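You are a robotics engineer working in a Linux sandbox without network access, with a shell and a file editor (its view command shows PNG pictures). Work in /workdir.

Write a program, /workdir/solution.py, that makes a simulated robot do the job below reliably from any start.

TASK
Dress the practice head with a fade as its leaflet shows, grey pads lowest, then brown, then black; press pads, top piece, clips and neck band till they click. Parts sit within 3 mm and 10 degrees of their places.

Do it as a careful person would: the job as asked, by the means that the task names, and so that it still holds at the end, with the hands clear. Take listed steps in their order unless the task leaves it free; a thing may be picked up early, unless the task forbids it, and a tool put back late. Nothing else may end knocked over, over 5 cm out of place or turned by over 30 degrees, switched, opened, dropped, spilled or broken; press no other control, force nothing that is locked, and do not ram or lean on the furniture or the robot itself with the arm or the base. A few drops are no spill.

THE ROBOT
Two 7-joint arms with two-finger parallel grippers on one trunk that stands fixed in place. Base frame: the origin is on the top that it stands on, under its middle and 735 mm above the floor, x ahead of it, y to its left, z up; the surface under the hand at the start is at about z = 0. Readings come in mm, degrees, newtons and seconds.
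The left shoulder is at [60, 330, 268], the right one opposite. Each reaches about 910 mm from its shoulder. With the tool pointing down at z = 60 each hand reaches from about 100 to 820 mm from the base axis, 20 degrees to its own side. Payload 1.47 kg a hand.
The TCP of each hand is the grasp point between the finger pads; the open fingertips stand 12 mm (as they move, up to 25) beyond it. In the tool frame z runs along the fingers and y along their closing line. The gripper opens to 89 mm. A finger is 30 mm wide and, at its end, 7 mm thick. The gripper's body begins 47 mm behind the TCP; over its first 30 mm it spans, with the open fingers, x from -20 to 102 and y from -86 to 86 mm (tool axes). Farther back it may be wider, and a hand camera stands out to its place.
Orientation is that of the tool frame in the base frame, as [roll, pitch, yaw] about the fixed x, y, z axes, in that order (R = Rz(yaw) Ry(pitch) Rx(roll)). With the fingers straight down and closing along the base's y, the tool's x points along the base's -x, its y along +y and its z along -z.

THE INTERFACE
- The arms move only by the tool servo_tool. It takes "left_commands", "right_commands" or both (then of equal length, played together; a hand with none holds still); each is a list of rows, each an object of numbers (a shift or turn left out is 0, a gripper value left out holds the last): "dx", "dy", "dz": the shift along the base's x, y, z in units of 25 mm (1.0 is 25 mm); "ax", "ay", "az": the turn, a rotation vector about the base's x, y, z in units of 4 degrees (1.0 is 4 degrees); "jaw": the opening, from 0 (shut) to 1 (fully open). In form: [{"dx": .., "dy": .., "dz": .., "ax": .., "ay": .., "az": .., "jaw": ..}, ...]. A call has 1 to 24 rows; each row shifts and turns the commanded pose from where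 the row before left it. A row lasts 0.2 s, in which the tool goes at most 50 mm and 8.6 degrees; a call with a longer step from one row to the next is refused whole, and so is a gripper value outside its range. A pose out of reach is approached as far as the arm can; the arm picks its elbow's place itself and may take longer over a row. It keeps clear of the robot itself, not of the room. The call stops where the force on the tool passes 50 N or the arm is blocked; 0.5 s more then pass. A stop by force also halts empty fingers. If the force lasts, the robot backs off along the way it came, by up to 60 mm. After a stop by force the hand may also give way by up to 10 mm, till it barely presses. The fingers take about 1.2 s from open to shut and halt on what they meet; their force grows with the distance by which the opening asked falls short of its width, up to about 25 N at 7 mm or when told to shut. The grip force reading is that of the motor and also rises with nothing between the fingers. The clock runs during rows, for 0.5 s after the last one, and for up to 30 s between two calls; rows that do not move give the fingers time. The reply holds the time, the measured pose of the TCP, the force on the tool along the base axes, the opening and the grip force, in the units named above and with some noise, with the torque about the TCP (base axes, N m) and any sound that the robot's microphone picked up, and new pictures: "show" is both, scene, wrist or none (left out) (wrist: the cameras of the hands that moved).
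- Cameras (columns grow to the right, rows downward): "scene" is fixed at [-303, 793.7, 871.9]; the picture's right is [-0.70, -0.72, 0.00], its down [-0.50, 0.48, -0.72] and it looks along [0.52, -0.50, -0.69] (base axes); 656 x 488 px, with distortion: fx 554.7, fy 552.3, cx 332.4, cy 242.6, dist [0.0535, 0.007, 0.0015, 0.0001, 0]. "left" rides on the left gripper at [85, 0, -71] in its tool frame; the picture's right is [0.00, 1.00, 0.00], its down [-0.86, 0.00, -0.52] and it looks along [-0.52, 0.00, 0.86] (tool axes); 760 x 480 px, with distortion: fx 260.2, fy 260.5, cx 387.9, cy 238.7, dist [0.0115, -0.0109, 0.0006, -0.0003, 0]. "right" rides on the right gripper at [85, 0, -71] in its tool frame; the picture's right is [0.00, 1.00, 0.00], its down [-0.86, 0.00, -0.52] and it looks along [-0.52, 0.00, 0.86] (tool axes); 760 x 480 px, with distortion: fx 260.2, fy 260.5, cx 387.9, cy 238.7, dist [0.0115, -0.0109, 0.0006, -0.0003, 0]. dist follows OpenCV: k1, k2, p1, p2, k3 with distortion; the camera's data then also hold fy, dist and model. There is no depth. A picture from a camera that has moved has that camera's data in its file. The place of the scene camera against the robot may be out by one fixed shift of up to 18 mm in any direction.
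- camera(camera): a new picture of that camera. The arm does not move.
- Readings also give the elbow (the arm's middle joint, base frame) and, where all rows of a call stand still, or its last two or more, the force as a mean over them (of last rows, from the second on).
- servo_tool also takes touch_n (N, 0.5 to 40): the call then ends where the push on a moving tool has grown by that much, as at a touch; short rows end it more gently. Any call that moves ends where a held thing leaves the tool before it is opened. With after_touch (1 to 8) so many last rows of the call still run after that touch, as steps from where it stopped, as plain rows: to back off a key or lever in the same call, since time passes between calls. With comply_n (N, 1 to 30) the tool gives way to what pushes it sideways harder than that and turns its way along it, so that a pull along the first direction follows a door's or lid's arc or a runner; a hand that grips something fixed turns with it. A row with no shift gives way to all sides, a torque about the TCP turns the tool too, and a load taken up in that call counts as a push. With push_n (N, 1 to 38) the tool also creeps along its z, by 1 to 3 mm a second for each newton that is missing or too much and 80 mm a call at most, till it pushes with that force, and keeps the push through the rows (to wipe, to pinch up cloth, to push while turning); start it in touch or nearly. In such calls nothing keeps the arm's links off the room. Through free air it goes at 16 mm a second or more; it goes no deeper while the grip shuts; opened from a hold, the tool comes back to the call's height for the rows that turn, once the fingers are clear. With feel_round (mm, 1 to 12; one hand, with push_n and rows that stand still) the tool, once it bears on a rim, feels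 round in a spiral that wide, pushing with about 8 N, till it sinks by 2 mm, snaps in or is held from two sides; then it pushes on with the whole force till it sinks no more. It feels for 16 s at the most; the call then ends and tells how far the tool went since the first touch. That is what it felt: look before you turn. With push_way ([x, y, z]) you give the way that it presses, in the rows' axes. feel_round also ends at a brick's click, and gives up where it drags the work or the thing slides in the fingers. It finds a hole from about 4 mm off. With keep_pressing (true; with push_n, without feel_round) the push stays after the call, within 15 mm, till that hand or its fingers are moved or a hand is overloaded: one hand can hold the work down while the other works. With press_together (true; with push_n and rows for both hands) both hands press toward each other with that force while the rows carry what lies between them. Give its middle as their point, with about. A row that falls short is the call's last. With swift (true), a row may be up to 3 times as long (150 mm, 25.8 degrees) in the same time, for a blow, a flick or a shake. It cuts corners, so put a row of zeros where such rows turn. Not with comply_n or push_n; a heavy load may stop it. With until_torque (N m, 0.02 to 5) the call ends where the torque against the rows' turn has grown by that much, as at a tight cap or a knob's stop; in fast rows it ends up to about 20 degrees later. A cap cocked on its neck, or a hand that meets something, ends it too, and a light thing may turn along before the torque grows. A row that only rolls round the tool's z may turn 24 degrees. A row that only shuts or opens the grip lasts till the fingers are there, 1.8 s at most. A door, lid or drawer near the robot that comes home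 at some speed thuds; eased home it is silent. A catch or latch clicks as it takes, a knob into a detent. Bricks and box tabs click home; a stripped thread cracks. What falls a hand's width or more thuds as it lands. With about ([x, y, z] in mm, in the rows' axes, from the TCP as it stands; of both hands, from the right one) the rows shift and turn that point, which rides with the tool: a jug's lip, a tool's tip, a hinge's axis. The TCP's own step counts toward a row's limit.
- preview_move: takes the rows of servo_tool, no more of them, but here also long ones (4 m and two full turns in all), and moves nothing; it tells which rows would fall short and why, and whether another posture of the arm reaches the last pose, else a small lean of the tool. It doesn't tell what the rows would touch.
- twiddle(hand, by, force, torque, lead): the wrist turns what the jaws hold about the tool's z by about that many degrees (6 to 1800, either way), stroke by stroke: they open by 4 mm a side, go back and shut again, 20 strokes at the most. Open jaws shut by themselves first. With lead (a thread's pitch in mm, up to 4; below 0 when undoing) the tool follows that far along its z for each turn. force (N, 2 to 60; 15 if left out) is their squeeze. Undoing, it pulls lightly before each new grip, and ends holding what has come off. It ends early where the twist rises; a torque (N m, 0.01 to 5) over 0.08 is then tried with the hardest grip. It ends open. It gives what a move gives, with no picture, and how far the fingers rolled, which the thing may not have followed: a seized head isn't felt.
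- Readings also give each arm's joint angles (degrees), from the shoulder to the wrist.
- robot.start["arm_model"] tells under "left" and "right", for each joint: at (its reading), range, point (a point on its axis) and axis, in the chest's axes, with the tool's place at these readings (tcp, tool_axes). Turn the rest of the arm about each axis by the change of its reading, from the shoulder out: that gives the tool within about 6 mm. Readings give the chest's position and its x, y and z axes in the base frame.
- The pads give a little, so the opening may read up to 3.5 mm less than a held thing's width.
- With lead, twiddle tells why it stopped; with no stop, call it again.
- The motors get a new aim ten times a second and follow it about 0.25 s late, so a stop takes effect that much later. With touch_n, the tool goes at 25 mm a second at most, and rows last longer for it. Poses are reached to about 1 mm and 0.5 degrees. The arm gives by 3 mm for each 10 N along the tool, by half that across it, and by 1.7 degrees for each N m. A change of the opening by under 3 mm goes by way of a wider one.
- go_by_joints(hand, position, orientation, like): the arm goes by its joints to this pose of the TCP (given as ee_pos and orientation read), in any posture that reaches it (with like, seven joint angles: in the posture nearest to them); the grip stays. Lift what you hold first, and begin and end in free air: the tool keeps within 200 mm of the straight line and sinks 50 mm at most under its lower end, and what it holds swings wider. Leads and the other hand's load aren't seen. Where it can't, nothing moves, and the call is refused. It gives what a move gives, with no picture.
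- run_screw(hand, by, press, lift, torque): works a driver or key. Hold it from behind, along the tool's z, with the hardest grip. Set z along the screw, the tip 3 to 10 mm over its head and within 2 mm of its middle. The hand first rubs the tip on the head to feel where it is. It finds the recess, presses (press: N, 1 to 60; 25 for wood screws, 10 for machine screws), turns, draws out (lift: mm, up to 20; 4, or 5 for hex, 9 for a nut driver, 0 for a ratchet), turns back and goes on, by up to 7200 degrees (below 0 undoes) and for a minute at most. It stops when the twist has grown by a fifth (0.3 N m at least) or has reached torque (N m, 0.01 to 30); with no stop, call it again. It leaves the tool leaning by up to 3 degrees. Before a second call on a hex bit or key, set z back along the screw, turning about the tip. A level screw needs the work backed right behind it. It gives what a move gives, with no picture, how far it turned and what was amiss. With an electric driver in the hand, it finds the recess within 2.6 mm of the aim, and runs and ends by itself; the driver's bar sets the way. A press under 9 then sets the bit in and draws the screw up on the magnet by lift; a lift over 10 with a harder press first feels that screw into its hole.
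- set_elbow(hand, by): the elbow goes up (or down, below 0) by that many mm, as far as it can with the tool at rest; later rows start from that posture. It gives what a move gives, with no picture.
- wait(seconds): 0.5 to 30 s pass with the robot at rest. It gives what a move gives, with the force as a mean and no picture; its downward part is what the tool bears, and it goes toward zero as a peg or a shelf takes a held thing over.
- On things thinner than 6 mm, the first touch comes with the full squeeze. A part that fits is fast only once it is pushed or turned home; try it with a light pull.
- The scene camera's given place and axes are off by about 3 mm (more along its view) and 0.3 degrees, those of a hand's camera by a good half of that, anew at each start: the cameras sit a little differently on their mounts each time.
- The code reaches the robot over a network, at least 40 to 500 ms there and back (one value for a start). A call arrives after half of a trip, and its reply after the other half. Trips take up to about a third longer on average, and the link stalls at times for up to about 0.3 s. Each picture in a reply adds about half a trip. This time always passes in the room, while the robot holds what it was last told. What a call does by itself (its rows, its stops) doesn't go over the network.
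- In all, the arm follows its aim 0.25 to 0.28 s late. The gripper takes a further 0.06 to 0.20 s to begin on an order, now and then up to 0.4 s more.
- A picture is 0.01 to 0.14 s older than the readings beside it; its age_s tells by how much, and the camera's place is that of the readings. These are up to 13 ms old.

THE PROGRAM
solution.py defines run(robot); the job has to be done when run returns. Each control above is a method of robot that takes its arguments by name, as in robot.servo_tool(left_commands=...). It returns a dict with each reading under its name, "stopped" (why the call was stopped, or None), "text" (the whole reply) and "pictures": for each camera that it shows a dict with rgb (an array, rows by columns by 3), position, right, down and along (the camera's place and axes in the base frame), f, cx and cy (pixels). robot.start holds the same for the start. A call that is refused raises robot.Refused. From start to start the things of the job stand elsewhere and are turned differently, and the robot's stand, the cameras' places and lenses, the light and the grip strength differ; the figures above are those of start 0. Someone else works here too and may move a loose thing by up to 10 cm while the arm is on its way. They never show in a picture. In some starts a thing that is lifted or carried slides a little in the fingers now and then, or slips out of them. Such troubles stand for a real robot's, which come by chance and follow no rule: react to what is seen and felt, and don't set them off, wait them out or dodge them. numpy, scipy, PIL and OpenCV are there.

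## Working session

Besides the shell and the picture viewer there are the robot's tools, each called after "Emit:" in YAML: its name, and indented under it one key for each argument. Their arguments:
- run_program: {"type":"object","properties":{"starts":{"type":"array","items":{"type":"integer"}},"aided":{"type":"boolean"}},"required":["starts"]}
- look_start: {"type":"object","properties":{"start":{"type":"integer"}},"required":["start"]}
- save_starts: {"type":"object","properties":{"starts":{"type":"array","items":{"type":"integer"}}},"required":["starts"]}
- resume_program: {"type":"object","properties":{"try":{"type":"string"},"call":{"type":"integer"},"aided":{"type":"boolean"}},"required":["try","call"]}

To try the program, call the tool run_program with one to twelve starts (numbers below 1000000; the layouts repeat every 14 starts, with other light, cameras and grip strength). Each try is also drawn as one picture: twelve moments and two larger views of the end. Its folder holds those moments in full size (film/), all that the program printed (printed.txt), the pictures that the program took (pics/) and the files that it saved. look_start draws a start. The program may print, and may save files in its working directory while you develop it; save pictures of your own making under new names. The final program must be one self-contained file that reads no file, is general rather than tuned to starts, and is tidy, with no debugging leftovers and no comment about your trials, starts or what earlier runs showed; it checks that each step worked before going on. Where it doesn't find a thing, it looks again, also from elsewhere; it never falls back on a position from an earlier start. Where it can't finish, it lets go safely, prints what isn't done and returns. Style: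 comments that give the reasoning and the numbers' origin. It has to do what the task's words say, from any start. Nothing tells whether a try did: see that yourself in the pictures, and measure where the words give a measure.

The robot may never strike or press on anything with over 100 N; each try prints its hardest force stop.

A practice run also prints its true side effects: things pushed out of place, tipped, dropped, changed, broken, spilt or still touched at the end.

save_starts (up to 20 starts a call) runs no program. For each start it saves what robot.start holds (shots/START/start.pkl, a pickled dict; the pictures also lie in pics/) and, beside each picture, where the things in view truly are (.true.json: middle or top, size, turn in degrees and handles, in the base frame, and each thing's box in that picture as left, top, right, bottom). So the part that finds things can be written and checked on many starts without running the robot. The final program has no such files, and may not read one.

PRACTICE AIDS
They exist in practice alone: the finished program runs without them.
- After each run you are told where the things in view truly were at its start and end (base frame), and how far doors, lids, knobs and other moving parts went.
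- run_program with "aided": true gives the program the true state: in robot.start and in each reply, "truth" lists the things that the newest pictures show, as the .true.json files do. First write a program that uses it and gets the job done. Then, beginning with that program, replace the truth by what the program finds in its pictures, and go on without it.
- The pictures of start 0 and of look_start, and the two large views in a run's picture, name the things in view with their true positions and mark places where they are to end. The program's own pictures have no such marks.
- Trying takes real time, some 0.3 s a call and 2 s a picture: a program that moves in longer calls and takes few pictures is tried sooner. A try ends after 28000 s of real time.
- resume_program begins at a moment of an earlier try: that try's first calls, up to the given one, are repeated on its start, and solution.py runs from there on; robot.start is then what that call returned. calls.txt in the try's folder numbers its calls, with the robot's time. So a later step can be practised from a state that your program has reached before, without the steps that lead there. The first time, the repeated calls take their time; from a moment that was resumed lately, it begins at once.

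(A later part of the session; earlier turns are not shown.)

View /workdir/v/a.jpg

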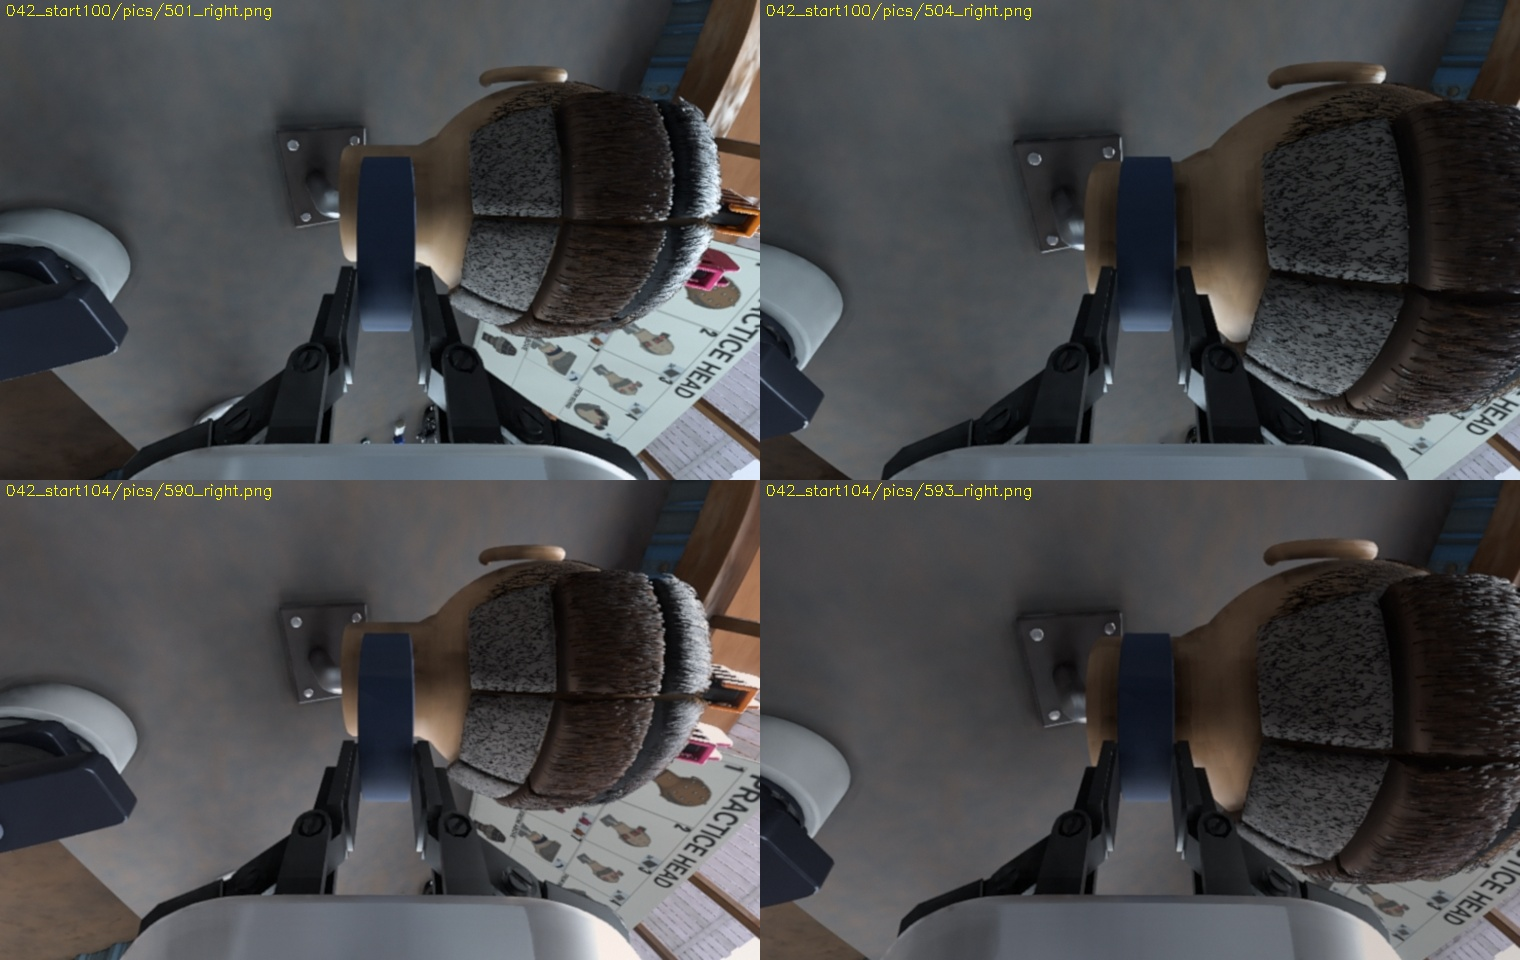

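View /workdir/runs/042_start104/film.png

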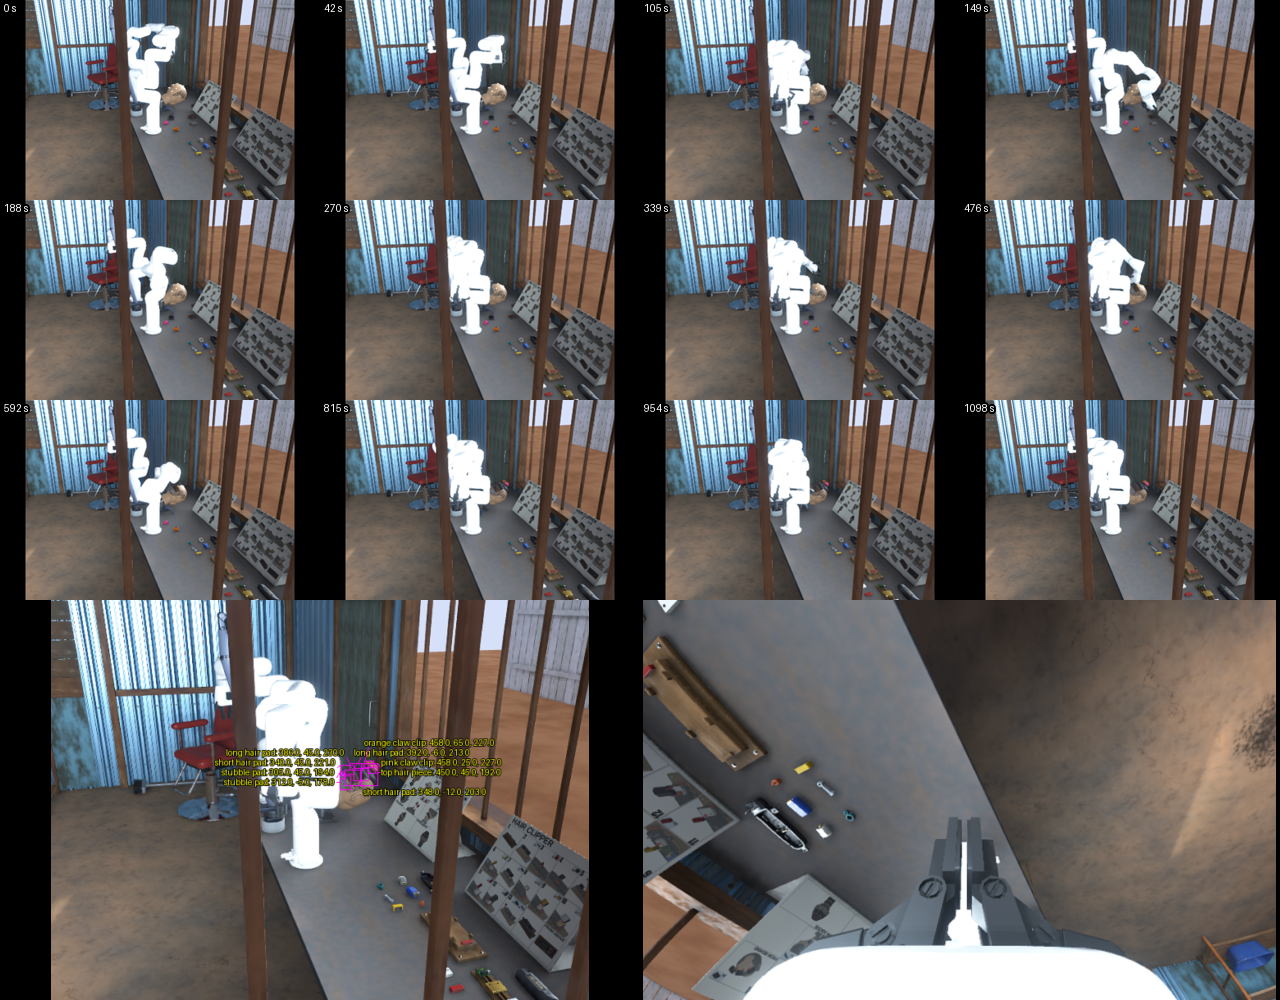

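```bash
cd /workdir; cmp lib.py solution.py && python -m py_compile solution.py && echo ok; grep -n -i -E "open\(|imwrite|pickle|truth|DEV|start [0-9]|earlier run|trial" solution.py | head; grep -n -E "^(import|from) " solution.py; cat runs/04[12]_start*/printed.txt | sed -E 's/(grey|brown|black) pad|neck band|(pink|orange) clip|top piece/PART/' | sort | uniq -c | sort -rn; grep -l -E "slipped out|left the tool" runs/04[12]_start*/printed.txt | wc -l
```

```text
ok
558:        def misses(trial):
559:            return np.concatenate([e.misses(head @ nudge(trial), e.view.given @ nudge(trial[6:]))
1492:        def moved(trial):
1493:            return middle @ nudge(trial) @ inverse(middle) @ pose
1495:        def misses(trial):
1496:            return edges.misses(moved(trial))
9:import collections
10:import functools
11:import itertools
12:import re
14:import cv2
15:import numpy as np
16:from scipy.ndimage import gaussian_filter1d
17:from scipy.spatial.distance import cdist
18:from scipy.spatial.transform import Rotation
     24 The head is dressed.
     16 Setback: the PART didn't show clearly where it was expected.
     10 Setback: the PART slipped out of the fingers.
      9 Setback: the fingers didn't get hold of the PART.
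      9 Setback: the PART is no longer where it was.
      3 Setback: the PART has slid too deep into the fingers.
      2 Setback: the right arm found no way.
      2 Setback: no hand can get at the PART.
      1 Setback: the right arm stopped: stopped (right hand): the held thing left the tool; the commanded pose is now the measured one.
      1 Setback: the right arm stopped: stopped (right hand): the arm was blocked (arm near the robot's body); the commanded pose is now the measured one.
      1 Setback: the other hand didn't get hold of the PART.
      1 Setback: the PART touched something above the table.
      1 Setback: the PART didn't snap.
8
```

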